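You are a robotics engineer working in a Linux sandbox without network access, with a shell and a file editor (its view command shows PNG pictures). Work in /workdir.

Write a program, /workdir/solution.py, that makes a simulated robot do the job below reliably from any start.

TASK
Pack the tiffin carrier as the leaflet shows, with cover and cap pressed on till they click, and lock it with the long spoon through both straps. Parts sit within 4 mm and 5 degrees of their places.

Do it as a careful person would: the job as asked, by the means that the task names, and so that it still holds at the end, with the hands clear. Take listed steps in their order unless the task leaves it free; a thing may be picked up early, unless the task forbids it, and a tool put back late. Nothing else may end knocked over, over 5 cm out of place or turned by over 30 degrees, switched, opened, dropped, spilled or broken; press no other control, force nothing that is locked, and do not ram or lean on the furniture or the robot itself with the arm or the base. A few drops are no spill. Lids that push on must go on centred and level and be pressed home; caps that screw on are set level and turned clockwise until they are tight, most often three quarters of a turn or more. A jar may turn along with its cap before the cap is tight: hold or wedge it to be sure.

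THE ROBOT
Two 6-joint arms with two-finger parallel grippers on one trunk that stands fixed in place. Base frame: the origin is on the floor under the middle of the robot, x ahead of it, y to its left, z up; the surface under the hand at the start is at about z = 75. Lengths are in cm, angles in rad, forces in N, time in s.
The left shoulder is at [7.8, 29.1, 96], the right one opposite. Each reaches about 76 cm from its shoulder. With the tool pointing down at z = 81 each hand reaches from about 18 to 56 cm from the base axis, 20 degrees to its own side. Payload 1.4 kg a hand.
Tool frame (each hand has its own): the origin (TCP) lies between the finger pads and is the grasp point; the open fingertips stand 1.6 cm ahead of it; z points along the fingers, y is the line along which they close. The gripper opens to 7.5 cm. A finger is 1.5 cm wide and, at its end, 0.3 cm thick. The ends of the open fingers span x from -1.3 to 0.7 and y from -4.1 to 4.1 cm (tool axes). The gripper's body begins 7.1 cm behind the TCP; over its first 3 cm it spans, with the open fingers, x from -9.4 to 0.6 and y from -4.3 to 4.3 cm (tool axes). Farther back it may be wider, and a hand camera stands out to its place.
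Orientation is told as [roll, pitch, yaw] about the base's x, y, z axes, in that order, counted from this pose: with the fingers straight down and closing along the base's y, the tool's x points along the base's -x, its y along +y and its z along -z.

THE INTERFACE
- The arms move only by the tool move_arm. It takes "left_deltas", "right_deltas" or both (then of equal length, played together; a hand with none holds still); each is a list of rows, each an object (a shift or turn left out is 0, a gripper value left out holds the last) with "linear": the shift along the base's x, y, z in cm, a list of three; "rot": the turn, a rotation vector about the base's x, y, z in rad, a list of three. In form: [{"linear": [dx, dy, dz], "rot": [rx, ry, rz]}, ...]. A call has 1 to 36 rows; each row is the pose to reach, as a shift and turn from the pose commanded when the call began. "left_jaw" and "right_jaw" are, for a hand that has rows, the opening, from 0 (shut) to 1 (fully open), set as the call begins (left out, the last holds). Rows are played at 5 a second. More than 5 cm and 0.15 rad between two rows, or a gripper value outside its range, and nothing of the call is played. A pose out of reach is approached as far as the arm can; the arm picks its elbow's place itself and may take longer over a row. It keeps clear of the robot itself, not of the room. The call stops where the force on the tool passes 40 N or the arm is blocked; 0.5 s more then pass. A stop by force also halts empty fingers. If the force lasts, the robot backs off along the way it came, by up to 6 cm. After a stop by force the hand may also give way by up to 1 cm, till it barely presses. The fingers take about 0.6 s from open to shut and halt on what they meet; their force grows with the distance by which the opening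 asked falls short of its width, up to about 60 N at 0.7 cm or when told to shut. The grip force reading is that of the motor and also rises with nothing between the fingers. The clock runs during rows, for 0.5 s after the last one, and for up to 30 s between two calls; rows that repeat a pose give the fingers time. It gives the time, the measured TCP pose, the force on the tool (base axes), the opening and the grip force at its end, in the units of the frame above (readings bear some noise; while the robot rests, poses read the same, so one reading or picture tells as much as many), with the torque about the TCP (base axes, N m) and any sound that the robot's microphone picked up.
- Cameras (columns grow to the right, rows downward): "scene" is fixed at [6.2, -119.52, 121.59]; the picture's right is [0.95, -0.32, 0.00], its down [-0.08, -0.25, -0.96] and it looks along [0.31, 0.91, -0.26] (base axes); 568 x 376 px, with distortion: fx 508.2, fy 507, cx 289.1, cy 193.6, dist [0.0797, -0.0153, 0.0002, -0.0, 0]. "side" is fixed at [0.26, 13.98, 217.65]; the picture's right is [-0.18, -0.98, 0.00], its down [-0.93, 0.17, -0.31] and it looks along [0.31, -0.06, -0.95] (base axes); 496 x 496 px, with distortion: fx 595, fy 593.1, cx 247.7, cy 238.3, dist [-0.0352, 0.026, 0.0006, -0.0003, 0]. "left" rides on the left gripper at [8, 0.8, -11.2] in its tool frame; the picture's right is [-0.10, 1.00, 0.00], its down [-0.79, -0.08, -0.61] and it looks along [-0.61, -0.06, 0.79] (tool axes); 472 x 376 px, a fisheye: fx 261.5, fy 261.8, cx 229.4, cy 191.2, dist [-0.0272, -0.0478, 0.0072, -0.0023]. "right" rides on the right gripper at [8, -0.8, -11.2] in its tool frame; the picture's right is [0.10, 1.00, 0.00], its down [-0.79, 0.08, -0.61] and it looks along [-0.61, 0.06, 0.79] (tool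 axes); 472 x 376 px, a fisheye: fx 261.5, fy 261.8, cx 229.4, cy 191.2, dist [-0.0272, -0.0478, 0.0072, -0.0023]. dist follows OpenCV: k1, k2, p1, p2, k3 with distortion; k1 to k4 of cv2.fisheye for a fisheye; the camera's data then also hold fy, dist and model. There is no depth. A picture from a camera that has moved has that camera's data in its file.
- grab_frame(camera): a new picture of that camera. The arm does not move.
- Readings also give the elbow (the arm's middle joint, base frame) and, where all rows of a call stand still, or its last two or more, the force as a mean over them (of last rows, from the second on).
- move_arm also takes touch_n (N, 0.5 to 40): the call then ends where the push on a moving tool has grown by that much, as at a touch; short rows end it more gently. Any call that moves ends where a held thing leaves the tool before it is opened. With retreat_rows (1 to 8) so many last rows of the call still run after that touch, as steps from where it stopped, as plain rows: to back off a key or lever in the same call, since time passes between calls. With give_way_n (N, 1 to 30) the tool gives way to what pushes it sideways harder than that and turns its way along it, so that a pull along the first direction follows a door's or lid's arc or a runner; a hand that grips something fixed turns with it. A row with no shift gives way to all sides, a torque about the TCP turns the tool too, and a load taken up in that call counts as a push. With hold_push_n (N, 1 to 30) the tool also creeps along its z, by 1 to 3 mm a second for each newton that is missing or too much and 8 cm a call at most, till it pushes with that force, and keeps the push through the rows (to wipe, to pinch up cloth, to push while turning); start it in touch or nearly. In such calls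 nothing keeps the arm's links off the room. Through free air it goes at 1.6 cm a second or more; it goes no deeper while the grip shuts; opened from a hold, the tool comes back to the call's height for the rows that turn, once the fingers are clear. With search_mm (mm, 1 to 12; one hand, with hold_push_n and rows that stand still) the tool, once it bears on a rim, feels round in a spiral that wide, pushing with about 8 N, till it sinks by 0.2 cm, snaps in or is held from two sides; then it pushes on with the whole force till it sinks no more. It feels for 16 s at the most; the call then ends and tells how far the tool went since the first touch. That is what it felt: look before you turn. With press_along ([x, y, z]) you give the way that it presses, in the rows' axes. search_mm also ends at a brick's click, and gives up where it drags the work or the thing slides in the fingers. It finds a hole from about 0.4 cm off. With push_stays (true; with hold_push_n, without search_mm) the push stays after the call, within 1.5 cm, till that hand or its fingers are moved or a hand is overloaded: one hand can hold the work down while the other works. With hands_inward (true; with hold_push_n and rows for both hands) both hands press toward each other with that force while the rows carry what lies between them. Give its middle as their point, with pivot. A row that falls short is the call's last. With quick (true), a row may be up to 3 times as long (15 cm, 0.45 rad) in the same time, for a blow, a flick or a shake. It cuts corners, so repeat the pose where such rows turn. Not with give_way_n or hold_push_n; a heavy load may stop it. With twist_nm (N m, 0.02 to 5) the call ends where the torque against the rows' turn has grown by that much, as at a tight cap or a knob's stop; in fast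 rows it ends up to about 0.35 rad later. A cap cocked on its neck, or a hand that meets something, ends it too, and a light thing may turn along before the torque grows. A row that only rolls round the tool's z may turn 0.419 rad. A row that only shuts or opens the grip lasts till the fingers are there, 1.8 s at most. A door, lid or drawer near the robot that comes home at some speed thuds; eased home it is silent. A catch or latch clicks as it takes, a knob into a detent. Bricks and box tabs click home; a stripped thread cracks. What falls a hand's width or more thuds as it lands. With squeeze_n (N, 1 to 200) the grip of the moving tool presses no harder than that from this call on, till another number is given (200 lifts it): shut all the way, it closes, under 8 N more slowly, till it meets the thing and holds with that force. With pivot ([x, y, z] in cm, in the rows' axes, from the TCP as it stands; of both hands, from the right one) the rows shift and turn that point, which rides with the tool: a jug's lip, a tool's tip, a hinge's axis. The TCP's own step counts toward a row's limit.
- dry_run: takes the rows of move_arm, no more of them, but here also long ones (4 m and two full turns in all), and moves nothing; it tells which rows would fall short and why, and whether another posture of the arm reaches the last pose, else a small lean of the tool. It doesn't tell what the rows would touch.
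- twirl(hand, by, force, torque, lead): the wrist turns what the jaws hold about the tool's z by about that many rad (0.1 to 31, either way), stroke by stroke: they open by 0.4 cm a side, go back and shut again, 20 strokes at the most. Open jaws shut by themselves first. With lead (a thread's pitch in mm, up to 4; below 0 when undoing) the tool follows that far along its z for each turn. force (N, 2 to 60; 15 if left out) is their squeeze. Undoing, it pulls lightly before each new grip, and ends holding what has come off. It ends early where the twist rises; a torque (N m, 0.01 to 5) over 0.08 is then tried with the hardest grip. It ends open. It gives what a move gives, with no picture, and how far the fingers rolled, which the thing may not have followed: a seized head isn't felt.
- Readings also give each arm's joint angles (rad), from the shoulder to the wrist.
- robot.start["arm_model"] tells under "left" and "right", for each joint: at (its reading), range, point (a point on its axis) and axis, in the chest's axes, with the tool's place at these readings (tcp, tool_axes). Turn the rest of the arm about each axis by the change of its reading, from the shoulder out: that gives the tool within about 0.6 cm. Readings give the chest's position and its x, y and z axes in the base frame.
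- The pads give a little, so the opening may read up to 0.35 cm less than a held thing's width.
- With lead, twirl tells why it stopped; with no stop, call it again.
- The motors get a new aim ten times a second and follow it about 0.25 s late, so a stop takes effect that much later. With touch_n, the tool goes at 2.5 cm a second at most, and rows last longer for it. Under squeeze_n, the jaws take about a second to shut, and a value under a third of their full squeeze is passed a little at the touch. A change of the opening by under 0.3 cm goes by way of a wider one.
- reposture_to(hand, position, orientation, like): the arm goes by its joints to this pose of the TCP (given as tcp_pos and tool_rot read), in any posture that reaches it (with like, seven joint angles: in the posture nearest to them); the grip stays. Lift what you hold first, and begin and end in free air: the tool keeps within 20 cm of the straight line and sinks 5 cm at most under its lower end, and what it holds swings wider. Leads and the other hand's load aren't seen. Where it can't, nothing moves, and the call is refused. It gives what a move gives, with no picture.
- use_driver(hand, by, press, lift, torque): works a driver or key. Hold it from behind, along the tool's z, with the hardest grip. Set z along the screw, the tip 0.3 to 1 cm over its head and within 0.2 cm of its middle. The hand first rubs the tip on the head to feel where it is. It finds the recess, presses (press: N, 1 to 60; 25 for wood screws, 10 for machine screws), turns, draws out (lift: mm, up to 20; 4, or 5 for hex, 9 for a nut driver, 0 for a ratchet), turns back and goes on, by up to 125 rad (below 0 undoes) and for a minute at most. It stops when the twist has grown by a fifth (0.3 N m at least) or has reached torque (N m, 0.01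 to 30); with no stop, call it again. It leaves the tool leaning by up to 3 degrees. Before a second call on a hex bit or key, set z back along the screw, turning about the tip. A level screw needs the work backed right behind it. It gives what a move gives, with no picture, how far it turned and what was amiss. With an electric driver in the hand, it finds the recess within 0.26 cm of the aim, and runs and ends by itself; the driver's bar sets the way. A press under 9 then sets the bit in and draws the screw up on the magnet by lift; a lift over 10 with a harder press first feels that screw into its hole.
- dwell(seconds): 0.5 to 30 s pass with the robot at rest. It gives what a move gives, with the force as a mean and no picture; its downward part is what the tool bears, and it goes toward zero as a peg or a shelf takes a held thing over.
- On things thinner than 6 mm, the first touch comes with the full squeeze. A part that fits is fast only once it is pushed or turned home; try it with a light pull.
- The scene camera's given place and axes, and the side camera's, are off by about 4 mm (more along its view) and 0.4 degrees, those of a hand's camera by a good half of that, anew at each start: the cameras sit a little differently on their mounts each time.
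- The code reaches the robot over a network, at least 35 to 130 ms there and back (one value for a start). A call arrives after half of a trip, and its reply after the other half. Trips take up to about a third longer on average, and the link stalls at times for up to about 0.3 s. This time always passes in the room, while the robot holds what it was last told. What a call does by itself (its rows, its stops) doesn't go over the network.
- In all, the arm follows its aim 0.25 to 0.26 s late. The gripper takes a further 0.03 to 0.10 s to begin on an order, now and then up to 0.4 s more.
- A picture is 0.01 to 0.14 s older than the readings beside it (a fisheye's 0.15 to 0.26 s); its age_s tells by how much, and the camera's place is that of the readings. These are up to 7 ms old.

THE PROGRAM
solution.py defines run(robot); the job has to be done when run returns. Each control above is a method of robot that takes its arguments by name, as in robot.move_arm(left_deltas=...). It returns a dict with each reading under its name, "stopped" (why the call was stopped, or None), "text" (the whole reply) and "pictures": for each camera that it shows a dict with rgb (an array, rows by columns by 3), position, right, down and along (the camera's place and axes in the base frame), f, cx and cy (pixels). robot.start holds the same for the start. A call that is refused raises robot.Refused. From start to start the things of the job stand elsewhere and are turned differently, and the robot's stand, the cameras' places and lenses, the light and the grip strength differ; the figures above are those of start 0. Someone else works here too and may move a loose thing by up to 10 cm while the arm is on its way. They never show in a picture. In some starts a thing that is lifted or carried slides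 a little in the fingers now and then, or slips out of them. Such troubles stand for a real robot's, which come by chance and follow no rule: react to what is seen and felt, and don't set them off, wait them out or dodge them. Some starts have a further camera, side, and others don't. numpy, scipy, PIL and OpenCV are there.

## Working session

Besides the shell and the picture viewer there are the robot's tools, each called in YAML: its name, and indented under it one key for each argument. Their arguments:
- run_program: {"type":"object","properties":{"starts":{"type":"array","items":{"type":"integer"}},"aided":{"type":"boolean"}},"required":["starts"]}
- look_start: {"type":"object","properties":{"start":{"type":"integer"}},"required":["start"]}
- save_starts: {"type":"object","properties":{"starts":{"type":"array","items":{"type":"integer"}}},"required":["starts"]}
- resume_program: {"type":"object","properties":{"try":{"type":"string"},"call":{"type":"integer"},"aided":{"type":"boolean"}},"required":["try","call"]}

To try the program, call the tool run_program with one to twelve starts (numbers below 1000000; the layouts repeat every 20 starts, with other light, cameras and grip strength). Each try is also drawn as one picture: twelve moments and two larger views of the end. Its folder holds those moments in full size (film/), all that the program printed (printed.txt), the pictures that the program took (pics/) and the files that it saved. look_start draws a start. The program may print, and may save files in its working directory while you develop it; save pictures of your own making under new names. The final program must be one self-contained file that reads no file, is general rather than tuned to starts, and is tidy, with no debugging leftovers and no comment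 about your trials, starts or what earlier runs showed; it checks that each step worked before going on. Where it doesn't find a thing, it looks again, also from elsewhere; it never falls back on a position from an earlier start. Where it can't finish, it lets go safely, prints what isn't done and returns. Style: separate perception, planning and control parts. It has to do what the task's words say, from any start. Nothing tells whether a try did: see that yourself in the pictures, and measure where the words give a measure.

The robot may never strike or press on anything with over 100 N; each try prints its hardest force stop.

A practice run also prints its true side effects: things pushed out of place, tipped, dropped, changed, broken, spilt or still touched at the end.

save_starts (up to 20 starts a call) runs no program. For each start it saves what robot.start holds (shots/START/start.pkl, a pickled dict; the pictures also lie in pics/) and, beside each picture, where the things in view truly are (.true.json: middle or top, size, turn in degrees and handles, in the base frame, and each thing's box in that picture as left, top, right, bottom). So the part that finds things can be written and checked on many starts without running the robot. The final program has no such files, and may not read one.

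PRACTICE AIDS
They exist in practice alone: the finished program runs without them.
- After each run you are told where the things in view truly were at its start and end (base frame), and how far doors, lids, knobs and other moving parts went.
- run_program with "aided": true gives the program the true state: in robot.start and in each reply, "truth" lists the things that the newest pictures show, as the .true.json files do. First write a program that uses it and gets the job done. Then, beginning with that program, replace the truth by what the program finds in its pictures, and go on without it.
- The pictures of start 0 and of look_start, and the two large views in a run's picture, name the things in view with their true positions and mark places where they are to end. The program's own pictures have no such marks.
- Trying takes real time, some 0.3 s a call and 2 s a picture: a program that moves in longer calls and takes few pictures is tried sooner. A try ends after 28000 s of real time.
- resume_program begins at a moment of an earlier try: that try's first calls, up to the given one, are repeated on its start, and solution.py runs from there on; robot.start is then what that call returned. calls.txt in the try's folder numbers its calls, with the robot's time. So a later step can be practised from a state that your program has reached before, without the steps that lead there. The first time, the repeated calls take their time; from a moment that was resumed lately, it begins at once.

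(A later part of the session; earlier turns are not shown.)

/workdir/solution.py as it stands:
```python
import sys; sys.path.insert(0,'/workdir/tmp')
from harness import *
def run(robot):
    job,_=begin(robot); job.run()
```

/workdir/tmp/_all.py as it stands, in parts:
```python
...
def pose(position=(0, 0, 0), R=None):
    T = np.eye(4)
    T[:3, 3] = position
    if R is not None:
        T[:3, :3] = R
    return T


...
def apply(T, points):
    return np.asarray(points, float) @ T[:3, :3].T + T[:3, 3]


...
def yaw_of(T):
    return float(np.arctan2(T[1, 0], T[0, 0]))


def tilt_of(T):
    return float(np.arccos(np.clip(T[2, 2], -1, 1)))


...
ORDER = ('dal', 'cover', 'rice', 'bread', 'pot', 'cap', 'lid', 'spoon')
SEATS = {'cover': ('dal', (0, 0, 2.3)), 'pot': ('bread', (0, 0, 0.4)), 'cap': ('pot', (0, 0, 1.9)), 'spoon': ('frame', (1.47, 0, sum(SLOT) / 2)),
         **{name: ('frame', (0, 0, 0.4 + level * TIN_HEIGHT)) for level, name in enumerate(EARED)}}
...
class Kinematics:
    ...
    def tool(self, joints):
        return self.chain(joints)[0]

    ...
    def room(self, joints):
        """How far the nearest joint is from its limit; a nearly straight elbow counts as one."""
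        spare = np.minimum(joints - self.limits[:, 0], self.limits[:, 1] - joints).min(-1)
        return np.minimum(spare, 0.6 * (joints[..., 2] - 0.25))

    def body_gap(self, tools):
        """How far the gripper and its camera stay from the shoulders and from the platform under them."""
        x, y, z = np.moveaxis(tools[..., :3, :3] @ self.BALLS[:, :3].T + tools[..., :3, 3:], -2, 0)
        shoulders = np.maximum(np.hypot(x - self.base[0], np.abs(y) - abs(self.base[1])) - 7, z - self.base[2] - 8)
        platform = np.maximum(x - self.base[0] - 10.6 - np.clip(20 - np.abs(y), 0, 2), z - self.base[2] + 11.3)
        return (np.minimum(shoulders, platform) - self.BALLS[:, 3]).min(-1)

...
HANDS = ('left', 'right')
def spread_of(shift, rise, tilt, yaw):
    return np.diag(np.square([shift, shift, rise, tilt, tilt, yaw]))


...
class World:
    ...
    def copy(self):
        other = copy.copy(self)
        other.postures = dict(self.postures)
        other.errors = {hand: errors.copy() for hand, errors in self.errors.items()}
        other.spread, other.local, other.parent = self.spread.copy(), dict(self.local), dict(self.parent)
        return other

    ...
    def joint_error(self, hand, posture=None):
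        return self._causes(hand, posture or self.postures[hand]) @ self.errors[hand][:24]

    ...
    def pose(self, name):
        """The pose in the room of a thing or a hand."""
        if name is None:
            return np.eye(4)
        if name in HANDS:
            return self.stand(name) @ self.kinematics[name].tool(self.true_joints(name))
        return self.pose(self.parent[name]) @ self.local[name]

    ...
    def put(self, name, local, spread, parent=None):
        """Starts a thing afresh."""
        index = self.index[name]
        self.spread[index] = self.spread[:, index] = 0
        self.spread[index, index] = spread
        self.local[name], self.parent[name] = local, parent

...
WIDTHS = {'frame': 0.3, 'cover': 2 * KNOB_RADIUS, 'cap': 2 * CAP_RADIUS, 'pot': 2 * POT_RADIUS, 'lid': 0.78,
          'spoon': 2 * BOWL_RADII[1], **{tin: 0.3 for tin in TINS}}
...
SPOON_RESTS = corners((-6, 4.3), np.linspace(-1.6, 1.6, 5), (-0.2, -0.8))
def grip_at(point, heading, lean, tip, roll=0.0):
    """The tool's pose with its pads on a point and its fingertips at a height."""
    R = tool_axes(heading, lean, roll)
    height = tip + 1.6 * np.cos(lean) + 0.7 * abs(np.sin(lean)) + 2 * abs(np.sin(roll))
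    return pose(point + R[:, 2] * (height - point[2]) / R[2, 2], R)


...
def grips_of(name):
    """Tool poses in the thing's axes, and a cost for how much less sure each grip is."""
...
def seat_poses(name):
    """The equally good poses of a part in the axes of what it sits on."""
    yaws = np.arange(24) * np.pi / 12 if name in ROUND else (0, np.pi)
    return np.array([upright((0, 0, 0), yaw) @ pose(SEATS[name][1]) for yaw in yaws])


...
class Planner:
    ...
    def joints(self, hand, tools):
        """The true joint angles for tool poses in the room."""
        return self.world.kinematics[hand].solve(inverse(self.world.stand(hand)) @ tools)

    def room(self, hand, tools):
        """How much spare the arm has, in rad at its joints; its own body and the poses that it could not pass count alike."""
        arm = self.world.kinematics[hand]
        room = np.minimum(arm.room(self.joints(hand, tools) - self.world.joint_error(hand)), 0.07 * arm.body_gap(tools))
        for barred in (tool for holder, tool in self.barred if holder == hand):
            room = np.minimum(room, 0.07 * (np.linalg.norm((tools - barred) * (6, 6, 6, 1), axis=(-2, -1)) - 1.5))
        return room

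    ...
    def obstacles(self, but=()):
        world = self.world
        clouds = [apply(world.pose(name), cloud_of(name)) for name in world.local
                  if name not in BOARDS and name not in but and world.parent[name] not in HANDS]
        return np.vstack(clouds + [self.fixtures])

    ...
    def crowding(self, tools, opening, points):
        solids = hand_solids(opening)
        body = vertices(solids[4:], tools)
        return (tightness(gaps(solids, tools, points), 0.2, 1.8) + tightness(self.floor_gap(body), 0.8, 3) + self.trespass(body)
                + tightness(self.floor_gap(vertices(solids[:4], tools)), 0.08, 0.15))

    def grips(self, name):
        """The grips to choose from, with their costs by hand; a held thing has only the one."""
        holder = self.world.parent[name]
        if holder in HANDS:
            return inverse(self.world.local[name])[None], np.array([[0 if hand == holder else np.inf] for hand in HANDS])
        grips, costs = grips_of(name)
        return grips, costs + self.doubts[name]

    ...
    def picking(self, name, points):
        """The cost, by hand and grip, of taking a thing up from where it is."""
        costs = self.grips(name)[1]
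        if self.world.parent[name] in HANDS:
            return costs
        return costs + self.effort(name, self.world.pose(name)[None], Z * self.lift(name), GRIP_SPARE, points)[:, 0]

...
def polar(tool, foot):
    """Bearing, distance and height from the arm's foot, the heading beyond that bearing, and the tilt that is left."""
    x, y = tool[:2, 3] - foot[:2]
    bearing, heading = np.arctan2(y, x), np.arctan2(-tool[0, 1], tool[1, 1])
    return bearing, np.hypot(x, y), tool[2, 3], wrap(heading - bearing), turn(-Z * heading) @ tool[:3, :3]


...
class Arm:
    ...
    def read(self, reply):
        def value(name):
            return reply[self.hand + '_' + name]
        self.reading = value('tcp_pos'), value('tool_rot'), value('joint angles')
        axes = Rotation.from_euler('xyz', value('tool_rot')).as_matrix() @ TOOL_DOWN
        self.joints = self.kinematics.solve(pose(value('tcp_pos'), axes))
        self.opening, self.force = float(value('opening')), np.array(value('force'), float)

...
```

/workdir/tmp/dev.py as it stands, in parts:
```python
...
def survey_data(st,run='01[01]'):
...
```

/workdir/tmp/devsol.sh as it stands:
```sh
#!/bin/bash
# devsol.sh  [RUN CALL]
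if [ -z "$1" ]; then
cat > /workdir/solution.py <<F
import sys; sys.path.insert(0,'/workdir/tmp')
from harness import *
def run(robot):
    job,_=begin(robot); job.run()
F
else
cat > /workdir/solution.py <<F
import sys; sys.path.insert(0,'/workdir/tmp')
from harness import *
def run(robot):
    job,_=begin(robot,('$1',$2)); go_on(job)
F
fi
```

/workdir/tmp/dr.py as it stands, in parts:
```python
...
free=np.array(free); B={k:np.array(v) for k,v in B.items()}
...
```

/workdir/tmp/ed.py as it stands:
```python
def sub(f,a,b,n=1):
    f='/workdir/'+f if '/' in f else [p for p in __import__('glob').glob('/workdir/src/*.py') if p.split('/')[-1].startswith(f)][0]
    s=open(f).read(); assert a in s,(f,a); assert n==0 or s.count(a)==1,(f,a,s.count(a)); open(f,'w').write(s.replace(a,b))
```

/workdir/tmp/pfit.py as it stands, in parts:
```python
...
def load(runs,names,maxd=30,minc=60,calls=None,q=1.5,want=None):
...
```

```bash
cd /workdir/tmp && cat > q4.py <<'F'
from dev import *
st=20+int(sys.argv[1]); name=sys.argv[2]
W,views=survey_data(st); E,L=pickle.load(open('cal.pkl','rb'))[st]; W.errors=E
for n,T in L.items(): W.put(n,T,spread_of(.05,.05,.003,.01)); print(n,T[:3,3],'%.0f'%np.degrees(yaw_of(T)))
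P=Planner(W); P.fixtures=apply(W.pose('spoon'),SPOON_RESTS)
for n in ORDER[:ORDER.index(name)]: W.put(n,seat_poses(n)[0],spread_of(.05,.05,.003,.01),SEATS[n][0])
G,c=grips_of(name); tools=W.pose(name)@G; pts=P.obstacles(but=[name])
for h in HANDS:
    K=W.kinematics[h]; up=tools.copy(); up[:,2,3]+=6
    r=np.minimum(*[K.room(P.joints(h,t)-W.joint_error(h)) for t in (tools,up)]); b=np.minimum(K.body_gap(tools),K.body_gap(up)); cr=P.crowding(tools,WIDTHS[name]+2,pts)
    for i in np.argsort(-np.minimum(r,.07*b))[:8]: print(h,'room %.2f body %.1f crowd %.1f'%(r[i],b[i],cr[i]),P.joints(h,tools[i]),polar(tools[i],K.base)[3],'lean %.2f'%(np.pi-tilt_of(tools[i])))
    print(K.limits.T)
print(P.picking(name,pts).min(1))
F
export OMP_NUM_THREADS=1 OPENBLAS_NUM_THREADS=1; python3 q4.py 6 cap
```

```text
frame [45.99 -4.13 75.05] -75
dal [37.58 14.49 75.81] -1
rice [ 29.73 -18.41  75.84] -71
bread [41.3  43.44 75.62] 159
pot [24.7  44.97 75.01] 1
lid [ 28.67 -38.11  75.78] -140
spoon [ 45.04 -27.99  77.02] -94
cover [31.97  0.5  75.04] -74
cap [23.58 30.08 75.43] 169
board1 [35.76 26.02 74.98] -90
board2 [ 38.85 -29.63  74.9 ] -94
left room 0.28 body 0.2 crowd 0.0 [-0.21  0.01  2.54  0.43 -0.08  0.51] -0.7069973506560268 lean 0.19
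left room 0.28 body -0.0 crowd inf [-0.21  0.03  2.54  0.42 -0.08  0.51] -0.7074625914477046 lean 0.19
left room 0.25 body -0.2 crowd 0.0 [ 0.15 -0.03  2.57  0.42 -0.02 -0.7 ] 0.8474522421373667 lean 0.19
left room 0.25 body -0.4 crowd inf [ 0.15 -0.01  2.57  0.41 -0.02 -0.7 ] 0.8469870013456884 lean 0.19
left room 0.28 body -0.4 crowd 1.5 [ 0.09 -0.01  2.54  0.43 -0.03 -0.5 ] 0.5882387653466612 lean 0.19
left room 0.25 body -0.6 crowd inf [-0.27  0.01  2.57  0.41 -0.08  0.72] -0.971821761975797 lean 0.19
left room 0.28 body -0.6 crowd inf [ 0.09  0.01  2.54  0.42 -0.03 -0.5 ] 0.5877735245549829 lean 0.19
left room 0.25 body -0.6 crowd 0.0 [-0.27  0.    2.57  0.42 -0.09  0.72] -0.9713565211841186 lean 0.19
[[-3.02 -1.54 -0.21 -1.3  -1.54 -2.06]
 [ 2.58  2.06  2.81  1.78  1.54  2.06]]
right room 0.17 body -1.5 crowd 0.2 [ 1.22  1.19  0.65  0.75 -0.47 -0.87] 0.8955576511336165 lean 0.70
right room 0.45 body -1.5 crowd 0.8 [ 1.29  1.02  1.06  0.27 -0.13 -0.36] 0.35427090452058785 lean 0.80
right room 0.36 body -1.5 crowd 1.0 [ 1.25  1.07  0.92  0.45 -0.32 -0.6 ] 0.6255769990437603 lean 0.75
right room 0.44 body -1.6 crowd inf [ 1.29  1.03  1.05  0.27 -0.13 -0.36] 0.35377562272780505 lean 0.80
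right room 0.17 body -1.7 crowd 2.0 [ 1.22  1.19  0.64  0.75 -0.47 -0.87] 0.8939217181621153 lean 0.70
right room 0.35 body -1.7 crowd inf [ 1.25  1.08  0.91  0.45 -0.32 -0.6 ] 0.6244520523171699 lean 0.75
right room 0.26 body -1.7 crowd 0.0 [ 1.31  1.13  0.77  0.59 -0.07 -0.36] 0.35230691743017584 lean 0.65
right room 0.15 body -1.8 crowd 0.0 [ 1.28  1.19  0.63  0.75 -0.21 -0.61] 0.6224488753743644 lean 0.61
[[-2.58 -1.54 -0.2  -1.3  -1.54 -2.06]
 [ 3.02  2.06  2.81  1.78  1.54  2.06]]
[inf inf]
```

```bash
cd /workdir/tmp && cat > dr3.py <<'F'
exec(open('dr.py').read().split('def spheres')[0])
base=K['right'].base
Tb=K['right'].tool(B['body'][:,1]); Tf=K['right'].tool(free[:,1]); Tf=Tf[K['right'].body_gap(Tf)<4]
def gap(tools,x):
    b=x[:16].reshape(4,4); P=np.vstack([b[:1]*(1,0,1,1),b[1:],b[1:]*(1,-1,1,1)]); p=x[16:]
    X_,y,z=np.moveaxis(tools[...,:3,:3]@P[:,:3].T+tools[...,:3,3:],-2,0)
    sh=np.maximum(np.hypot(X_-base[0],np.abs(y)-abs(base[1]))-p[0],z-base[2]-p[1])
    pl=np.maximum(X_-base[0]-p[2]-np.clip(p[5]-np.abs(y),0,p[3]),z-base[2]+p[4])
    return (np.minimum(sh,pl)-P[:,3]).min(-1)
x0=np.array([8,0,-11.2,2.7, 0,2.5,0,1.6, 0,5.7,-6,1.5, -8,5,-6,2, 7,8,10.6,2,11.3,20])
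def res(x): return np.concatenate([gap(Tb,x),.5*np.minimum(gap(Tf,x),0),0.25*(x-x0)])
for x in (x0,least_squares(res,x0,loss='soft_l1').x):
    print(np.percentile(gap(Tb,x),[0,5,25,50,75,95,100]),np.percentile(gap(Tf,x),[0,1,5]),x[:16].reshape(4,4),x[16:])
F
export OMP_NUM_THREADS=1 OPENBLAS_NUM_THREADS=1; python3 dr3.py
```

```text
Counter({('every', 'every row is in reach', True): 428, ('right', 'the arm would meet the other arm', True): 287, ('right', "the arm would meet the robot's body", True): 125, ('left ', 'the arm would meet the other arm', False): 11, ('right', "the arm would meet the robot's body", False): 6, ('right', 'the arm would meet the other arm', False): 1})
[-4.78 -3.19 -1.71 -0.89  0.05  1.27  8.53] [-4.64 -3.13 -2.05] [[  8.    0.  -11.2   2.7]
 [  0.    2.5   0.    1.6]
 [  0.    5.7  -6.    1.5]
 [ -8.    5.   -6.    2. ]] [ 7.   8.  10.6  2.  11.3 20. ]
[-1.5  -0.93 -0.29  0.04  0.54  1.13  9.34] [-3.03 -0.73 -0.18] [[ 10.44   0.   -11.72   0.05]
 [ -1.16   3.    -2.04   2.12]
 [ -1.06   5.27  -6.94   1.34]
 [ -6.47   6.01  -7.63   2.27]] [ 6.01  5.79 10.11  0.42  9.27 20.06]
```

```bash
cd /workdir/tmp && cat > e5.py <<'F'
from ed import sub
sub('e_','''    BALLS = np.array([(8, 0, -11.2, 2.7), (0, 2, 0, 1.6), (0, -2, 0, 1.6), (0, 5.7, -6, 1.5), (0, -5.7, -6, 1.5), (-8, 5, -6, 3), (-8, -5, -6, 3)])
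''','''    BALLS = np.array([(10.2, 0, -11.6, 0.4)] + [(x, side * y, z, radius) for side in (1, -1)
                                                for x, y, z, radius in ((-1.2, 3, -2, 1.8), (-1, 5.3, -7, 1.1), (-6.5, 6, -7.6, 2))])
''')
sub('e_','''abs(self.base[1])) - 7, z - self.base[2] - 8)
        platform = np.maximum(x - self.base[0] - 10.6 - np.clip(20 - np.abs(y), 0, 2), z - self.base[2] + 11.3)''','''abs(self.base[1])) - 6, z - self.base[2] - 5.8)
        platform = np.maximum(x - self.base[0] - 10.3, z - self.base[2] + 9.3)''')
sub('h_','''        for heading, lean, tip in itertools.product(np.arange(24) * np.pi / 12, leans, tips):
            grips.append((grip_at(Z * height, heading, lean, tip), 4 * (lean - 0.2) ** 2 + 3 * (tip - tips[0])))''','''        for heading, lean, tip in itertools.product(np.arange(24) * np.pi / 12, (-0.15,) + leans, tips):
            grips.append((grip_at(Z * height, heading, lean, tip), 4 * (lean - 0.2) ** 2 + 3 * (tip - tips[0])))''')
F
python3 e5.py; export OMP_NUM_THREADS=1 OPENBLAS_NUM_THREADS=1; python3 q4.py 6 cap | tail -22; python3 q2.py
```

```text
board2 [ 38.85 -29.63  74.9 ] -94
left room 0.41 body 2.3 crowd 0.0 [-0.27  0.15  2.41  0.56 -0.15  0.43] -0.6982660062842889 lean 0.16
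left room 0.41 body 2.1 crowd 0.0 [-0.27  0.16  2.41  0.55 -0.15  0.43] -0.6997632258173954 lean 0.16
left room 0.37 body 1.9 crowd 0.0 [ 0.24  0.1   2.45  0.54  0.09 -0.61] 0.8379454016308578 lean 0.11
left room 0.44 body 1.8 crowd 0.0 [-0.19  0.16  2.38  0.59 -0.11  0.26] -0.43893630767851466 lean 0.12
left room 0.44 body 1.8 crowd 0.0 [-0.19  0.17  2.38  0.57 -0.11  0.26] -0.44008912782277676 lean 0.12
left room 0.37 body 1.7 crowd 0.0 [ 0.24  0.11  2.45  0.52  0.09 -0.61] 0.838668258421893 lean 0.11
left room 0.41 body 1.7 crowd 0.0 [ 0.16  0.13  2.41  0.57  0.05 -0.43] 0.581283966293189 lean 0.07
left room 0.44 body 1.6 crowd 0.0 [ 0.07  0.15  2.38  0.59  0.01 -0.26] 0.32656034058061634 lean 0.04
[[-3.02 -1.54 -0.21 -1.3  -1.54 -2.06]
 [ 2.58  2.06  2.81  1.78  1.54  2.06]]
right room 0.17 body -0.8 crowd 0.2 [ 1.22  1.19  0.65  0.75 -0.47 -0.87] 0.8955576511336165 lean 0.70
right room 0.17 body -0.8 crowd 2.0 [ 1.22  1.19  0.64  0.75 -0.47 -0.87] 0.8939217181621153 lean 0.70
right room 0.36 body -1.9 crowd 1.0 [ 1.25  1.07  0.92  0.45 -0.32 -0.6 ] 0.6255769990437603 lean 0.75
right room 0.35 body -1.9 crowd inf [ 1.25  1.08  0.91  0.45 -0.32 -0.6 ] 0.6244520523171699 lean 0.75
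right room 0.28 body -2.1 crowd 1.8 [1.37 1.13 0.79 0.54 0.26 0.12] -0.18466546453754873 lean 0.73
right room 0.28 body -2.2 crowd 0.0 [1.37 1.12 0.8  0.53 0.26 0.12] -0.18546761403862622 lean 0.73
right room -0.17 body -2.3 crowd 0.0 [ 1.34  1.33  0.31  0.96  0.12 -0.1 ] 0.08204090488179583 lean 0.55
right room 0.29 body -2.4 crowd 0.0 [ 1.34  1.11  0.83  0.52  0.1  -0.12] 0.08256683682494437 lean 0.70
[[-2.58 -1.54 -0.2  -1.3  -1.54 -2.06]
 [ 3.02  2.06  2.81  1.78  1.54  2.06]]
[2.27  inf]
 0  frameR:6.7->(45,-2,75,-23) | dalL:1.3 coverR:0.5 riceR:1.0 breadL:0.2 potL:2.7 capL:1.6 lidR:0.8 spoonR:1.3 4s
 1  frameR:5.4->(37,-4,75,-90) | dalL:1.1 coverL:0.3 riceR:0.5 breadL:0.0 potL:1.0 capL:1.1 lidR:0.0 spoonR:3.0 4s
 2  coverR:2.9->(47,-19,76,-90) frameR:7.7->(39,5,75,-68) | dalL:1.1 coverR:0.5 riceL:0.6 breadL:0.0 potL:3.4 capL:1.1 lidR:0.2 spoonR:1.4 9s
 3  | dalL:1.2 coverL:0.3 riceL:0.8 breadL:0.0 potL:2.6 capL:1.6 lidR:0.3 spoonR:1.8 4s
 4  frameL:11.0->(36,-5,75,68) | dalL:2.2 coverL:0.3 riceR:0.5 breadL:0.1 potL:11.2 capR:1.8 lidR:0.1 spoonR:3.0 5s
 5  riceR:0.5->(44,-23,76,0) frameL:9.0->(37,-7,75,-90) | dalR:1.1 coverL:0.5 riceR:0.5 breadL:0.0 potL:1.4 capL:3.5 lidR:0.0 spoonR:2.4 9s
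 6  coverL:0.6->(36,30,76,-90) frameR:9.5->(31,2,75,-45) | dalL:1.1 coverL:0.3 riceL:0.6 breadL:0.0 potL:2.5 capL:4.1 lidR:0.1 spoonR:2.6 9s
 7  coverR:1.9->(41,-41,76,0) frameR:6.0->(34,-12,75,-90) | dalR:2.1 coverR:0.2 riceR:0.5 breadL:0.1 potL:2.4 capL:1.5 lidR:0.0 spoonR:1.8 7s
 8  frameR:6.1->(36,-10,75,-45) | dalL:1.1 coverR:0.9 riceR:0.6 breadL:0.1 potL:2.6 capL:1.8 lidR:0.0 spoonR:1.2 4s
 9  frameR:14.5->(42,-12,75,-23) | dalR:1.7 coverR:1.2 riceR:0.5 breadL:0.4 potL:4.0 capR:1.1 lidR:1.0 spoonR:9.3 4s
10  dalL:1.2->(48,12,76,0) frameR:11.4->(42,-11,75,-90) | dalL:1.1 coverR:1.5 riceR:0.5 breadL:0.3 potL:3.9 capL:2.1 lidR:0.0 spoonR:4.7 6s
11  frameR:6.4->(40,-0,75,-90) | dalR:1.7 coverL:0.3 riceR:0.5 breadL:0.3 potL:1.1 capL:1.8 lidR:0.6 spoonR:2.1 4s
12  dalL:1.8->(50,26,76,0) frameL:11.8->(39,0,75,-90) | dalL:1.1 coverL:0.3 riceR:0.5 breadL:0.0 potL:0.9 capL:6.3 lidR:0.0 spoonR:3.9 9s
13  | dalL:2.0 coverL:0.6 riceR:0.9 breadL:0.0 potL:1.2 capL:1.2 lidR:0.1 spoonR:3.0 4s
14  capR:0.7->(40,-34,76,0) frameR:5.2->(37,-7,75,-68) | dalL:1.6 coverR:0.5 riceR:0.5 breadL:0.2 potL:1.8 capR:1.0 lidR:0.0 spoonR:1.4 11s
15  riceR:0.5->(44,-35,76,90) frameR:6.3->(35,-8,75,0) | dalR:1.8 coverL:0.5 riceR:0.5 breadL:0.1 potL:1.4 capL:1.3 lidR:0.0 spoonR:3.2 8s
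16  | dalR:1.1 coverL:0.8 riceR:0.5 breadL:0.4 potL:1.6 capL:1.3 lidR:0.0 spoonR:5.3 4s
17  | dalL:1.7 coverL:0.9 riceL:0.7 breadL:0.3 potL:1.9 capL:2.2 lidR:1.0 spoonR:2.1 4s
18  coverL:0.6->(46,8,76,180) frameR:4.9->(35,-10,75,-68) | dalL:1.2 coverR:0.5 riceR:0.5 breadL:0.1 potR:2.7 capL:1.6 lidR:0.0 spoonR:1.4 9s
19  frameL:5.5->(37,3,75,90) | dalL:1.7 coverL:0.2 riceR:0.6 breadL:0.9 potL:2.2 capL:1.0 lidR:0.0 spoonR:1.6 4s
```

```bash
cd /workdir && tmp/devsol.sh
```

```text
(no output)
```

run_program:
  starts: [23,25,27,28,30,31,32,33,34,35,36,37]
  aided: true

```text
start 23: the program ran to its end; ended at 730 s after 391 calls; force stops 0; side effects: none; picture: runs/027_start23/film.png
truly, at the start (base frame, cm): carrier frame middle [42.2, 3.1, 82.6], turned -89.0 degrees; dal tin middle [40.1, 19.0, 77.8], turned 94.0 degrees; rice tin middle [31.3, -12.8, 77.8], turned -74.0 degrees; bread tin middle [30.1, 39.0, 77.8], turned -90.0 degrees; pickle pot middle [24.7, 28.9, 77.1], turned -159.0 degrees; carrier lid middle [31.3, -33.6, 77.8], turned 30.0 degrees; locking spoon middle [46.2, -21.3, 76.9], turned -84.0 degrees; dal cover middle [40.9, 33.3, 76.5], turned 178.0 degrees; pot cap middle [29.3, 3.8, 75.5], turned 52.0 degrees; second tiffin board middle [40.5, -24.0, 76.0], turned -84.0 degrees; first tiffin board middle [35.8, 31.0, 75.4], turned -90.0 degrees; tumbler middle [53.0, 19.5, 79.6], turned -90.0 degrees; teaspoon middle [49.5, 33.0, 75.7], turned -84.0 degrees; leaflet middle [66.0, -21.5, 88.3], turned -90.0 degrees; toothpick holder middle [27.8, -46.1, 76.4], turned -46.0 degrees; mug middle [66.5, 17.5, 79.7], turned 110.0 degrees
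truly, at the end (base frame, cm): carrier frame middle [42.2, 3.1, 82.6], turned -89.0 degrees; dal tin middle [42.0, 3.2, 77.4], turned 91.0 degrees; rice tin middle [42.3, 3.2, 81.4], turned -88.0 degrees; bread tin middle [42.1, 3.1, 85.4], turned 91.0 degrees; pickle pot middle [42.1, 3.0, 85.1], turned 127.0 degrees; carrier lid middle [42.3, 3.2, 89.4], turned 91.0 degrees; locking spoon middle [42.2, 1.5, 88.3], turned -89.0 degrees; dal cover middle [42.0, 3.2, 78.4], turned -92.0 degrees; pot cap middle [42.1, 3.0, 86.2], turned 128.0 degrees; holder cap middle [25.4, -48.4, 76.4], turned -49.0 degrees; toothpick holder middle [27.8, -46.1, 76.4], turned -46.0 degrees; curry plate middle [29.6, -61.7, 76.4], turned -50.0 degrees; first tiffin board middle [35.8, 31.0, 75.4], turned -90.0 degrees; jug lid middle [48.2, -70.2, 97.0], turned 28.0 degrees; water jug middle [46.0, -71.4, 85.9], turned 28.0 degrees; second tiffin board middle [40.5, -24.0, 76.0], turned -84.0 degrees
The carrier is packed and locked.

start 25: the program ran to its end; ended at 1398 s after 700 calls; force stops 0; side effects: none; picture: runs/027_start25/film.png
truly, at the start (base frame, cm): carrier frame middle [57.1, 0.1, 82.6], turned -109.0 degrees; dal tin middle [38.6, 18.0, 77.8], turned -92.0 degrees; rice tin middle [39.7, -0.6, 77.0], turned 18.0 degrees; bread tin middle [35.7, 35.9, 77.8], turned -46.0 degrees; pickle pot middle [49.2, 43.0, 76.8], turned -172.0 degrees; carrier lid middle [42.2, -38.0, 77.8], turned 33.0 degrees; locking spoon middle [55.4, -24.8, 76.9], turned -81.0 degrees; dal cover middle [50.8, 17.2, 76.5], turned -92.0 degrees; pot cap middle [58.3, 45.8, 75.5], turned -107.0 degrees; toothpick holder middle [37.8, -51.1, 76.4],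 turned -46.0 degrees; holder cap middle [35.4, -53.4, 76.4], turned -49.0 degrees; first tiffin board middle [44.5, 25.9, 75.4], turned -92.0 degrees; second tiffin board middle [49.8, -27.7, 76.0], turned -81.0 degrees; curry plate middle [39.6, -66.7, 76.4], turned -50.0 degrees; teaspoon middle [59.5, 28.0, 75.7], turned -84.0 degrees; tumbler middle [63.0, 14.5, 79.6], turned -90.0 degrees
truly, at the end (base frame, cm): carrier frame middle [37.1, -3.2, 82.6], turned -73.0 degrees; dal tin middle [37.1, -3.3, 77.4], turned -73.0 degrees; rice tin middle [37.0, -3.4, 81.4], turned 107.0 degrees; bread tin middle [37.0, -3.2, 85.4], turned -73.0 degrees; pickle pot middle [37.0, -3.2, 85.1], turned 117.0 degrees; carrier lid middle [42.2, -38.0, 77.8], turned 33.0 degrees; locking spoon middle [55.4, -24.8, 76.9], turned -81.0 degrees; dal cover middle [37.1, -3.3, 78.4], turned 14.0 degrees; pot cap middle [37.5, -6.5, 85.9], turned -65.0 degrees; holder cap middle [35.4, -53.4, 76.4], turned -49.0 degrees; toothpick holder middle [37.8, -51.1, 76.4], turned -46.0 degrees; second tiffin board middle [49.8, -27.7, 76.0], turned -81.0 degrees; first tiffin board middle [44.5, 25.9, 75.4], turned -92.0 degrees; curry plate middle [39.6, -66.7, 76.4], turned -50.0 degrees; tumbler middle [63.0, 14.5, 79.6], turned -90.0 degrees; teaspoon middle [59.5, 28.0, 75.7], turned -84.0 degrees
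Taking it up again: stopped in row 11 (left hand): the held thing left the tool; the commanded pose is now the measured one
Taking it up again: the cap was not found
Taking it up again: the cap was not found
Taking it up again: the cap was not found
Taking it up again: the cap was not found
Taking it up again: the cap was not found
Taking it up again: the cap was not found
Taking it up again: the cap was not found
Taking it up again: the cap was not found
BUDGET spent ['cap', 'lid', 'spoon']

start 27: the program ran to its end; ended at 733 s after 383 calls; force stops 0; side effects: none; picture: runs/027_start27/film.png
truly, at the start (base frame, cm): carrier frame middle [50.4, -14.5, 82.6], turned -131.0 degrees; dal tin middle [32.9, 2.5, 77.8], turned -153.0 degrees; rice tin middle [40.6, -28.7, 77.8], turned -179.0 degrees; bread tin middle [32.5, 27.9, 77.7], turned -114.0 degrees; pickle pot middle [51.0, 34.4, 76.3], turned -119.0 degrees; carrier lid middle [34.9, -51.5, 77.8], turned 104.0 degrees; locking spoon middle [49.7, -41.2, 76.9], turned -93.0 degrees; dal cover middle [33.3, -15.9, 75.7], turned 59.0 degrees; pot cap middle [45.7, 13.8, 76.3], turned 59.0 degrees; first tiffin board middle [40.8, 11.0, 75.4], turned -90.0 degrees; teaspoon middle [54.5, 13.0, 75.7], turned -84.0 degrees; tumbler middle [58.0, -0.5, 79.6], turned -90.0 degrees; second tiffin board middle [43.6, -43.0, 76.0], turned -93.0 degrees
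truly, at the end (base frame, cm): carrier frame middle [35.5, -11.5, 82.6], turned -67.0 degrees; dal tin middle [35.4, -11.6, 77.4], turned -67.0 degrees; rice tin middle [35.4, -11.5, 81.4], turned -67.0 degrees; bread tin middle [35.4, -11.4, 85.4], turned 113.0 degrees; pickle pot middle [35.4, -11.5, 85.1], turned -111.0 degrees; carrier lid middle [35.5, -11.5, 89.4], turned 113.0 degrees; locking spoon middle [40.5, -40.4, 76.0], turned -90.0 degrees; dal cover middle [35.4, -11.6, 78.4], turned -82.0 degrees; pot cap middle [35.4, -11.5, 86.2], turned 68.0 degrees; second tiffin board middle [43.6, -43.0, 76.0], turned -93.0 degrees; toothpick holder middle [32.8, -66.1, 76.4], turned -46.0 degrees; holder cap middle [30.4, -68.4, 76.4], turned -49.0 degrees
Taking it up again: stopped in row 9 (right hand): the held thing left the tool; the commanded pose is now the measured one
Taking it up again: no clear way for the right hand
Taking it up again: no clear way for the right hand
Taking it up again: no clear way for the right hand
Taking it up again: no clear way for the right hand
Taking it up again: no clear way for the right hand
Taking it up again: no clear way for the right hand
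Taking it up again: no clear way for the right hand
Taking it up again: no clear way for the right hand
Taking it up again: no clear way for the right hand
Taking it up again: no clear way for the right hand
Taking it up again: no clear way for the right hand
Taking it up again: no clear way for the right hand
Stopped: too many attempts
Not done: spoon

start 28: the program ran to its end; ended at 771 s after 420 calls; force stops 0; side effects: none; picture: runs/027_start28/film.png
truly, at the start (base frame, cm): carrier frame middle [55.4, -16.1, 82.6], turned -112.0 degrees; dal tin middle [39.7, 5.0, 77.8], turned -88.0 degrees; rice tin middle [37.3, -24.1, 77.5], turned -14.0 degrees; bread tin middle [40.4, 26.6, 77.8], turned 94.0 degrees; pickle pot middle [49.4, 13.5, 77.1], turned 119.0 degrees; carrier lid middle [40.6, -46.9, 77.8], turned -61.0 degrees; locking spoon middle [53.0, -41.5, 76.9], turned -90.0 degrees; dal cover middle [51.9, 4.9, 76.5], turned -88.0 degrees; pot cap middle [42.3, 16.2, 76.3], turned -123.0 degrees; second tiffin board middle [47.0, -43.5, 76.0], turned -90.0 degrees; first tiffin board middle [45.2, 13.2, 75.4], turned -88.0 degrees
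truly, at the end (base frame, cm): carrier frame middle [35.8, -9.8, 82.6], turned -44.0 degrees; dal tin middle [35.8, -9.8, 77.4], turned -44.0 degrees; rice tin middle [35.8, -9.8, 81.4], turned -43.0 degrees; bread tin middle [35.8, -9.7, 85.4], turned 137.0 degrees; pickle pot middle [35.8, -9.7, 85.1], turned -29.0 degrees; carrier lid middle [35.8, -9.9, 89.4], turned -43.0 degrees; locking spoon middle [36.8, -10.7, 88.3], turned -44.0 degrees; dal cover middle [35.8, -9.8, 78.4], turned -102.0 degrees; pot cap middle [35.8, -9.7, 86.2], turned 88.0 degrees; toothpick holder middle [37.8, -66.1, 76.4], turned -46.0 degrees; second tiffin board middle [47.0, -43.5, 76.0], turned -90.0 degrees; holder cap middle [35.4, -68.4, 76.4], turned -49.0 degrees
The carrier is packed and locked.

start 30: the program ran to its end; ended at 1362 s after 700 calls; force stops 0; side effects: none; picture: runs/027_start30/film.png
truly, at the start (base frame, cm): carrier frame middle [45.2, -17.0, 82.6], turned -145.0 degrees; dal tin middle [43.4, 0.1, 77.8], turned -75.0 degrees; rice tin middle [43.0, -34.9, 77.8], turned -136.0 degrees; bread tin middle [42.6, 23.2, 77.8], turned 48.0 degrees; pickle pot middle [62.7, 29.7, 76.3], turned 117.0 degrees; carrier lid middle [41.3, -51.9, 77.8], turned -54.0 degrees; locking spoon middle [58.0, -43.0, 76.9], turned -92.0 degrees; dal cover middle [57.1, 3.2, 76.5], turned -90.0 degrees; pot cap middle [54.9, 19.7, 76.3], turned 175.0 degrees; second tiffin board middle [51.9, -44.9, 76.0], turned -92.0 degrees; first tiffin board middle [50.6, 11.7, 75.4], turned -90.0 degrees
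truly, at the end (base frame, cm): carrier frame middle [41.5, -11.3, 82.6], turned -46.0 degrees; dal tin middle [41.5, -11.2, 77.4], turned -46.0 degrees; rice tin middle [41.5, -11.4, 81.4], turned 134.0 degrees; bread tin middle [41.6, -11.1, 85.6], turned -46.0 degrees; pickle pot middle [41.6, -11.1, 85.3], turned 9.0 degrees; carrier lid middle [41.3, -51.9, 77.8], turned -54.0 degrees; locking spoon middle [58.0, -43.0, 76.9], turned -92.0 degrees; dal cover middle [41.5, -11.2, 78.4], turned -76.0 degrees; pot cap middle [43.9, -13.6, 86.0], turned 37.0 degrees; toothpick holder middle [42.8, -66.1, 76.4], turned -46.0 degrees; holder cap middle [40.4, -68.4, 76.4], turned -49.0 degrees; second tiffin board middle [51.9, -44.9, 76.0], turned -92.0 degrees
Taking it up again: the bread is not where it was
Taking it up again: the cap is not seen in the hand
Taking it up again: stopped in row 6 (left hand): the held thing left the tool; the commanded pose is now the measured one
Taking it up again: the fingers missed the cap
Taking it up again: the cap was not found
Taking it up again: the cap was not found
Taking it up again: the cap was not found
Taking it up again: the cap was not found
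Taking it up again: the cap was not found
Taking it up again: the cap was not found
BUDGET spent ['cap', 'lid', 'spoon']

start 31: the program ran to its end; ended at 746 s after 392 calls; force stops 0; side effects: none; picture: runs/027_start31/film.png
truly, at the start (base frame, cm): carrier frame middle [49.1, 0.7, 82.6], turned -84.0 degrees; dal tin middle [25.9, 7.6, 77.0], turned -51.0 degrees; rice tin middle [27.9, -14.5, 77.8], turned -84.0 degrees; bread tin middle [26.0, 42.7, 77.8], turned -140.0 degrees; pickle pot middle [31.3, 24.2, 77.1], turned 152.0 degrees; carrier lid middle [32.8, -31.3, 77.8], turned -92.0 degrees; locking spoon middle [44.9, -21.8, 76.9], turned -92.0 degrees; dal cover middle [41.7, 16.3, 76.5], turned 171.0 degrees; pot cap middle [44.5, 48.4, 75.9], turned -156.0 degrees; first tiffin board middle [34.9, 30.4, 75.4], turned -89.0 degrees; second tiffin board middle [38.8, -23.6, 76.0], turned -92.0 degrees; tumbler middle [53.0, 19.5, 79.6], turned -90.0 degrees; teaspoon middle [49.5, 33.0, 75.7], turned -84.0 degrees; toothpick holder middle [27.9, -46.1, 76.4], turned -46.0 degrees
truly, at the end (base frame, cm): carrier frame middle [39.3, -0.3, 82.6], turned -67.0 degrees; dal tin middle [39.2, -0.2, 77.4], turned -67.0 degrees; rice tin middle [39.2, -0.3, 81.4], turned -68.0 degrees; bread tin middle [39.2, -0.4, 85.4], turned 113.0 degrees; pickle pot middle [39.2, -0.4, 85.1], turned 99.0 degrees; carrier lid middle [39.2, -0.3, 89.4], turned -67.0 degrees; locking spoon middle [40.0, -1.6, 88.3], turned -67.0 degrees; dal cover middle [39.2, -0.2, 78.4], turned -76.0 degrees; pot cap middle [39.2, -0.4, 86.2], turned 122.0 degrees; holder cap middle [25.5, -48.4, 76.4], turned -49.0 degrees; toothpick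 holder middle [27.9, -46.1, 76.4], turned -46.0 degrees; curry plate middle [29.6, -61.7, 76.4], turned -50.0 degrees; first tiffin board middle [34.9, 30.4, 75.4], turned -89.0 degrees; jug lid middle [48.2, -70.2, 97.0], turned 28.0 degrees; water jug middle [46.0, -71.4, 85.9], turned 28.0 degrees; second tiffin board middle [38.8, -23.6, 76.0], turned -92.0 degrees
The carrier is packed and locked.

start 32: the program ran to its end; ended at 815 s after 425 calls; force stops 0; side effects: none; picture: runs/027_start32/film.png
truly, at the start (base frame, cm): carrier frame middle [58.2, 1.1, 82.6], turned -79.0 degrees; dal tin middle [42.2, -0.9, 77.0], turned 55.0 degrees; rice tin middle [43.6, -18.1, 77.8], turned -146.0 degrees; bread tin middle [36.1, 36.2, 77.8], turned 17.0 degrees; pickle pot middle [49.1, 37.8, 77.1], turned -76.0 degrees; carrier lid middle [41.6, -35.7, 77.8], turned 28.0 degrees; locking spoon middle [57.9, -25.4, 76.9], turned -89.0 degrees; dal cover middle [41.1, 17.9, 76.5], turned 106.0 degrees; pot cap middle [58.0, 38.8, 76.0], turned 13.0 degrees; first tiffin board middle [44.7, 26.4, 75.4], turned -94.0 degrees; second tiffin board middle [51.9, -27.5, 76.0], turned -89.0 degrees; teaspoon middle [59.5, 28.0, 75.7], turned -84.0 degrees; tumbler middle [63.0, 14.5, 79.6], turned -90.0 degrees
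truly, at the end (base frame, cm): carrier frame middle [40.5, 0.4, 82.6], turned -68.0 degrees; dal tin middle [40.5, 0.4, 77.4], turned -68.0 degrees; rice tin middle [40.4, 0.3, 81.4], turned -68.0 degrees; bread tin middle [40.4, 0.3, 85.4], turned -68.0 degrees; pickle pot middle [40.5, 0.3, 85.1], turned -145.0 degrees; carrier lid middle [40.5, 0.3, 89.4], turned 112.0 degrees; locking spoon middle [41.0, -1.1, 88.3], turned -68.0 degrees; dal cover middle [40.5, 0.4, 78.4], turned 82.0 degrees; pot cap middle [40.5, 0.3, 86.2], turned 34.0 degrees; holder cap middle [35.4, -53.4, 76.4], turned -49.0 degrees; toothpick holder middle [37.8, -51.1, 76.4], turned -46.0 degrees; curry plate middle [39.6, -66.7, 76.4], turned -50.0 degrees; first tiffin board middle [44.7, 26.4, 75.4], turned -94.0 degrees; second tiffin board middle [51.9, -27.5, 76.0], turned -89.0 degrees
Taking it up again: the dal is not where it was
The carrier is packed and locked.

start 33: the program ran to its end; ended at 523 s after 275 calls; force stops 0; side effects: none; picture: runs/027_start33/film.png
truly, at the start (base frame, cm): carrier frame middle [35.1, -4.1, 82.6], turned 142.0 degrees; dal tin middle [32.6, 14.3, 77.8], turned 176.0 degrees; rice tin middle [33.5, -22.1, 77.8], turned -111.0 degrees; bread tin middle [31.9, 36.8, 77.8], turned -61.0 degrees; pickle pot middle [43.9, 37.9, 76.8], turned 155.0 degrees; carrier lid middle [34.3, -42.2, 77.8], turned -89.0 degrees; locking spoon middle [50.1, -31.9, 76.9], turned -89.0 degrees; dal cover middle [47.3, 12.5, 76.5], turned -90.0 degrees; pot cap middle [46.8, 23.5, 76.3], turned -90.0 degrees; first tiffin board middle [40.8, 21.0, 75.4], turned -90.0 degrees; tumbler middle [58.0, 9.5, 79.6], turned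 -90.0 degrees; teaspoon middle [54.5, 23.0, 75.7], turned -84.0 degrees; second tiffin board middle [44.2, -34.1, 76.0], turned -89.0 degrees; mug middle [71.5, 7.5, 79.7], turned 110.0 degrees
truly, at the end (base frame, cm): carrier frame middle [35.1, -4.0, 82.6], turned 142.0 degrees; dal tin middle [35.0, -3.8, 77.4], turned 142.0 degrees; rice tin middle [34.9, -4.0, 81.4], turned 142.0 degrees; bread tin middle [35.0, -3.9, 85.4], turned -38.0 degrees; pickle pot middle [40.6, 31.4, 77.1], turned -26.0 degrees; carrier lid middle [34.3, -42.2, 77.8], turned -89.0 degrees; locking spoon middle [50.1, -31.9, 76.9], turned -89.0 degrees; dal cover middle [35.0, -3.8, 78.4], turned -128.0 degrees; pot cap middle [46.8, 23.5, 76.3], turned -90.0 degrees; toothpick holder middle [32.8, -56.1, 76.4], turned -46.0 degrees; holder cap middle [30.4, -58.4, 76.4], turned -49.0 degrees; second tiffin board middle [44.2, -34.1, 76.0], turned -89.0 degrees; curry plate middle [34.6, -71.7, 76.4], turned -50.0 degrees; first tiffin board middle [40.8, 21.0, 75.4], turned -90.0 degrees
Taking it up again: no clear way for the left hand
Taking it up again: no clear way for the left hand
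Taking it up again: no clear way for the left hand
Taking it up again: no clear way for the left hand
Taking it up again: no clear way for the left hand
Taking it up again: no clear way for the left hand
Taking it up again: no clear way for the left hand
Taking it up again: no clear way for the left hand
Taking it up again: no clear way for the left hand
Taking it up again: no clear way for the left hand
Taking it up again: no clear way for the left hand
Taking it up again: no clear way for the left hand
Taking it up again: no clear way for the left hand
Stopped: too many attempts
Not done: pot, cap, lid, spoon

start 34: the program ran to its end; ended at 807 s after 418 calls; force stops 0; side effects: none; picture: runs/027_start34/film.png
truly, at the start (base frame, cm): carrier frame middle [50.6, -15.9, 82.6], turned -41.0 degrees; dal tin middle [30.4, 8.0, 77.8], turned 17.0 degrees; rice tin middle [33.6, -22.9, 77.4], turned -42.0 degrees; bread tin middle [30.8, 32.0, 77.6], turned 140.0 degrees; pickle pot middle [42.4, 27.9, 77.1], turned 137.0 degrees; carrier lid middle [33.7, -51.0, 77.8], turned 38.0 degrees; locking spoon middle [50.0, -41.2, 76.9], turned -91.0 degrees; dal cover middle [46.3, 6.0, 76.5], turned -90.0 degrees; pot cap middle [35.8, -9.8, 75.5], turned -61.0 degrees; second tiffin board middle [43.9, -43.1, 76.0], turned -91.0 degrees; first tiffin board middle [39.8, 14.5, 75.4], turned -90.0 degrees; tumbler middle [58.0, -0.5, 79.6], turned -90.0 degrees; teaspoon middle [54.5, 13.0, 75.7], turned -84.0 degrees
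truly, at the end (base frame, cm): carrier frame middle [44.6, -7.2, 82.6], turned -45.0 degrees; dal tin middle [44.5, -7.2, 77.4], turned -45.0 degrees; rice tin middle [44.6, -7.3, 81.4], turned -45.0 degrees; bread tin middle [44.6, -7.2, 85.4], turned 135.0 degrees; pickle pot middle [44.5, -7.2, 85.1], turned 48.0 degrees; carrier lid middle [44.6, -7.2, 89.4], turned 135.0 degrees; locking spoon middle [39.6, -40.2, 76.0], turned -89.0 degrees; dal cover middle [44.5, -7.2, 78.4], turned -75.0 degrees; pot cap middle [44.5, -7.2, 86.2], turned -166.0 degrees; second tiffin board middle [44.0, -43.1, 76.0], turned -91.0 degrees; toothpick holder middle [32.8, -66.1, 76.4], turned -46.0 degrees; holder cap middle [30.4, -68.4, 76.4], turned -49.0 degrees
Taking it up again: no clear way for the right hand
Taking it up again: no clear way for the right hand
Taking it up again: no clear way for the right hand
Taking it up again: the spot for the frame is no longer free
Taking it up again: no clear way for the right hand
Taking it up again: no clear way for the right hand
Taking it up again: no clear way for the right hand
Taking it up again: no clear way for the right hand
Taking it up again: no clear way for the right hand
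Taking it up again: no clear way for the right hand
Taking it up again: no clear way for the right hand
Taking it up again: no clear way for the right hand
Taking it up again: no clear way for the right hand
Taking it up again: no clear way for the right hand
Taking it up again: no clear way for the right hand
Taking it up again: no clear way for the right hand
Taking it up again: no clear way for the right hand
Stopped: too many attempts
While letting go: no clear way for the right hand
Not done: spoon

start 35: the program ran to its end; ended at 772 s after 418 calls; force stops 0; side effects: none; picture: runs/027_start35/film.png
truly, at the start (base frame, cm): carrier frame middle [53.5, -9.7, 82.6], turned -42.0 degrees; dal tin middle [36.1, 7.1, 77.8], turned 31.0 degrees; rice tin middle [34.5, -12.9, 77.0], turned 134.0 degrees; bread tin middle [35.6, 24.3, 77.8], turned 45.0 degrees; pickle pot middle [52.9, 31.6, 77.1], turned -61.0 degrees; carrier lid middle [38.2, -49.9, 77.8], turned 173.0 degrees; locking spoon middle [54.6, -35.4, 76.9], turned -89.0 degrees; dal cover middle [50.9, 7.8, 76.5], turned -89.0 degrees; pot cap middle [48.6, 19.0, 76.3], turned -62.0 degrees; second tiffin board middle [48.6, -37.5, 76.0], turned -89.0 degrees; first tiffin board middle [44.3, 16.1, 75.4], turned -89.0 degrees; tumbler middle [63.0, 4.5, 79.6], turned -90.0 degrees
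truly, at the end (base frame, cm): carrier frame middle [38.7, -7.6, 82.6], turned -45.0 degrees; dal tin middle [38.6, -7.7, 77.4], turned -45.0 degrees; rice tin middle [38.6, -7.6, 81.4], turned 136.0 degrees; bread tin middle [38.7, -7.5, 85.4], turned -44.0 degrees; pickle pot middle [38.8, -7.5, 85.1], turned -77.0 degrees; carrier lid middle [38.7, -7.6, 89.4], turned -45.0 degrees; locking spoon middle [39.7, -8.7, 88.3], turned -45.0 degrees; dal cover middle [38.6, -7.7, 78.4], turned -58.0 degrees; pot cap middle [38.8, -7.5, 86.2], turned -76.0 degrees; toothpick holder middle [37.8, -61.1, 76.4], turned -46.0 degrees; holder cap middle [35.4, -63.4, 76.4], turned -49.0 degrees; second tiffin board middle [48.6, -37.5, 76.0], turned -89.0 degrees; curry plate middle [39.6, -76.7, 76.4], turned -50.0 degrees
Taking it up again: the frame is not where it was
The carrier is packed and locked.

start 36: the program ran to its end; ended at 869 s after 463 calls; force stops 0; side effects: none; picture: runs/027_start36/film.png
truly, at the start (base frame, cm): carrier frame middle [43.2, -6.9, 82.6], turned 71.0 degrees; dal tin middle [39.1, 10.4, 77.8], turned 44.0 degrees; rice tin middle [43.3, -28.5, 77.8], turned -179.0 degrees; bread tin middle [43.2, 28.4, 77.8], turned -89.0 degrees; pickle pot middle [44.5, 40.5, 76.3], turned 160.0 degrees; carrier lid middle [46.5, -44.9, 77.8], turned -166.0 degrees; locking spoon middle [58.0, -31.5, 76.9], turned -90.0 degrees; dal cover middle [55.6, 12.1, 76.5], turned -89.0 degrees; pot cap middle [55.3, 41.1, 75.5], turned 174.0 degrees; second tiffin board middle [52.0, -33.5, 76.0], turned -90.0 degrees; first tiffin board middle [49.0, 20.5, 75.4], turned -89.0 degrees
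truly, at the end (base frame, cm): carrier frame middle [49.6, -10.1, 82.6], turned 74.0 degrees; dal tin middle [49.4, -10.1, 77.4], turned 74.0 degrees; rice tin middle [49.4, -10.1, 81.4], turned -106.0 degrees; bread tin middle [49.5, -10.1, 85.4], turned -106.0 degrees; pickle pot middle [49.5, -10.1, 85.1], turned 98.0 degrees; carrier lid middle [49.6, -10.2, 89.4], turned -106.0 degrees; locking spoon middle [49.2, -11.4, 88.3], turned -106.0 degrees; dal cover middle [49.4, -10.1, 78.4], turned -17.0 degrees; pot cap middle [49.5, -10.1, 86.2], turned -174.0 degrees; holder cap middle [40.4, -58.4, 76.4], turned -49.0 degrees; toothpick holder middle [42.8, -56.1, 76.4], turned -46.0 degrees; second tiffin board middle [52.0, -33.5, 76.0], turned -90.0 degrees; curry plate middle [44.6, -71.7, 76.4], turned -50.0 degrees
Taking it up again: the carrier is not where it was
Taking it up again: the fingers missed the cover
Taking it up again: the fingers missed the cap
The carrier is packed and locked.

start 37: the program ran to its end; ended at 685 s after 364 calls; force stops 0; side effects: none; picture: runs/027_start37/film.png
truly, at the start (base frame, cm): carrier frame middle [51.5, 2.7, 82.6], turned -89.0 degrees; dal tin middle [36.5, 24.3, 77.8], turned 151.0 degrees; rice tin middle [43.7, -13.1, 77.8], turned 75.0 degrees; bread tin middle [39.1, 45.7, 77.8], turned 26.0 degrees; pickle pot middle [50.5, 30.0, 77.1], turned -144.0 degrees; carrier lid middle [40.9, -29.8, 77.8], turned 151.0 degrees; locking spoon middle [56.5, -21.2, 76.9], turned -92.0 degrees; dal cover middle [51.5, 16.7, 76.5], turned -23.0 degrees; pot cap middle [35.4, 4.1, 75.5], turned 83.0 degrees; first tiffin board middle [45.8, 31.0, 75.4], turned -90.0 degrees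; second tiffin board middle [50.5, -22.9, 76.0], turned -92.0 degrees; toothpick holder middle [37.8, -46.1, 76.4], turned -46.0 degrees; tumbler middle [63.0, 19.5, 79.6], turned -90.0 degrees; holder cap middle [35.4, -48.4, 76.4], turned -49.0 degrees; teaspoon middle [59.5, 33.0, 75.7], turned -84.0 degrees
truly, at the end (base frame, cm): carrier frame middle [51.4, 2.7, 82.6], turned -89.0 degrees; dal tin middle [51.3, 2.6, 77.4], turned 91.0 degrees; rice tin middle [51.3, 2.8, 81.4], turned 91.0 degrees; bread tin middle [51.3, 2.8, 85.4], turned -89.0 degrees; pickle pot middle [51.3, 2.8, 85.1], turned 127.0 degrees; carrier lid middle [51.5, 2.8, 89.4], turned 90.0 degrees; locking spoon middle [51.3, 1.3, 88.3], turned -90.0 degrees; dal cover middle [51.3, 2.6, 78.4], turned -52.0 degrees; pot cap middle [51.3, 2.8, 86.2], turned 7.0 degrees; holder cap middle [35.4, -48.4, 76.4], turned -49.0 degrees; toothpick holder middle [37.8, -46.1, 76.4], turned -46.0 degrees; curry plate middle [39.6, -61.7, 76.4], turned -50.0 degrees; first tiffin board middle [45.8, 31.0, 75.4], turned -90.0 degrees; jug lid middle [58.2, -70.2, 97.0], turned 28.0 degrees; second tiffin board middle [50.5, -22.9, 76.0], turned -92.0 degrees; water jug middle [56.0, -71.4, 85.9], turned 28.0 degrees
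The carrier is packed and locked.
```

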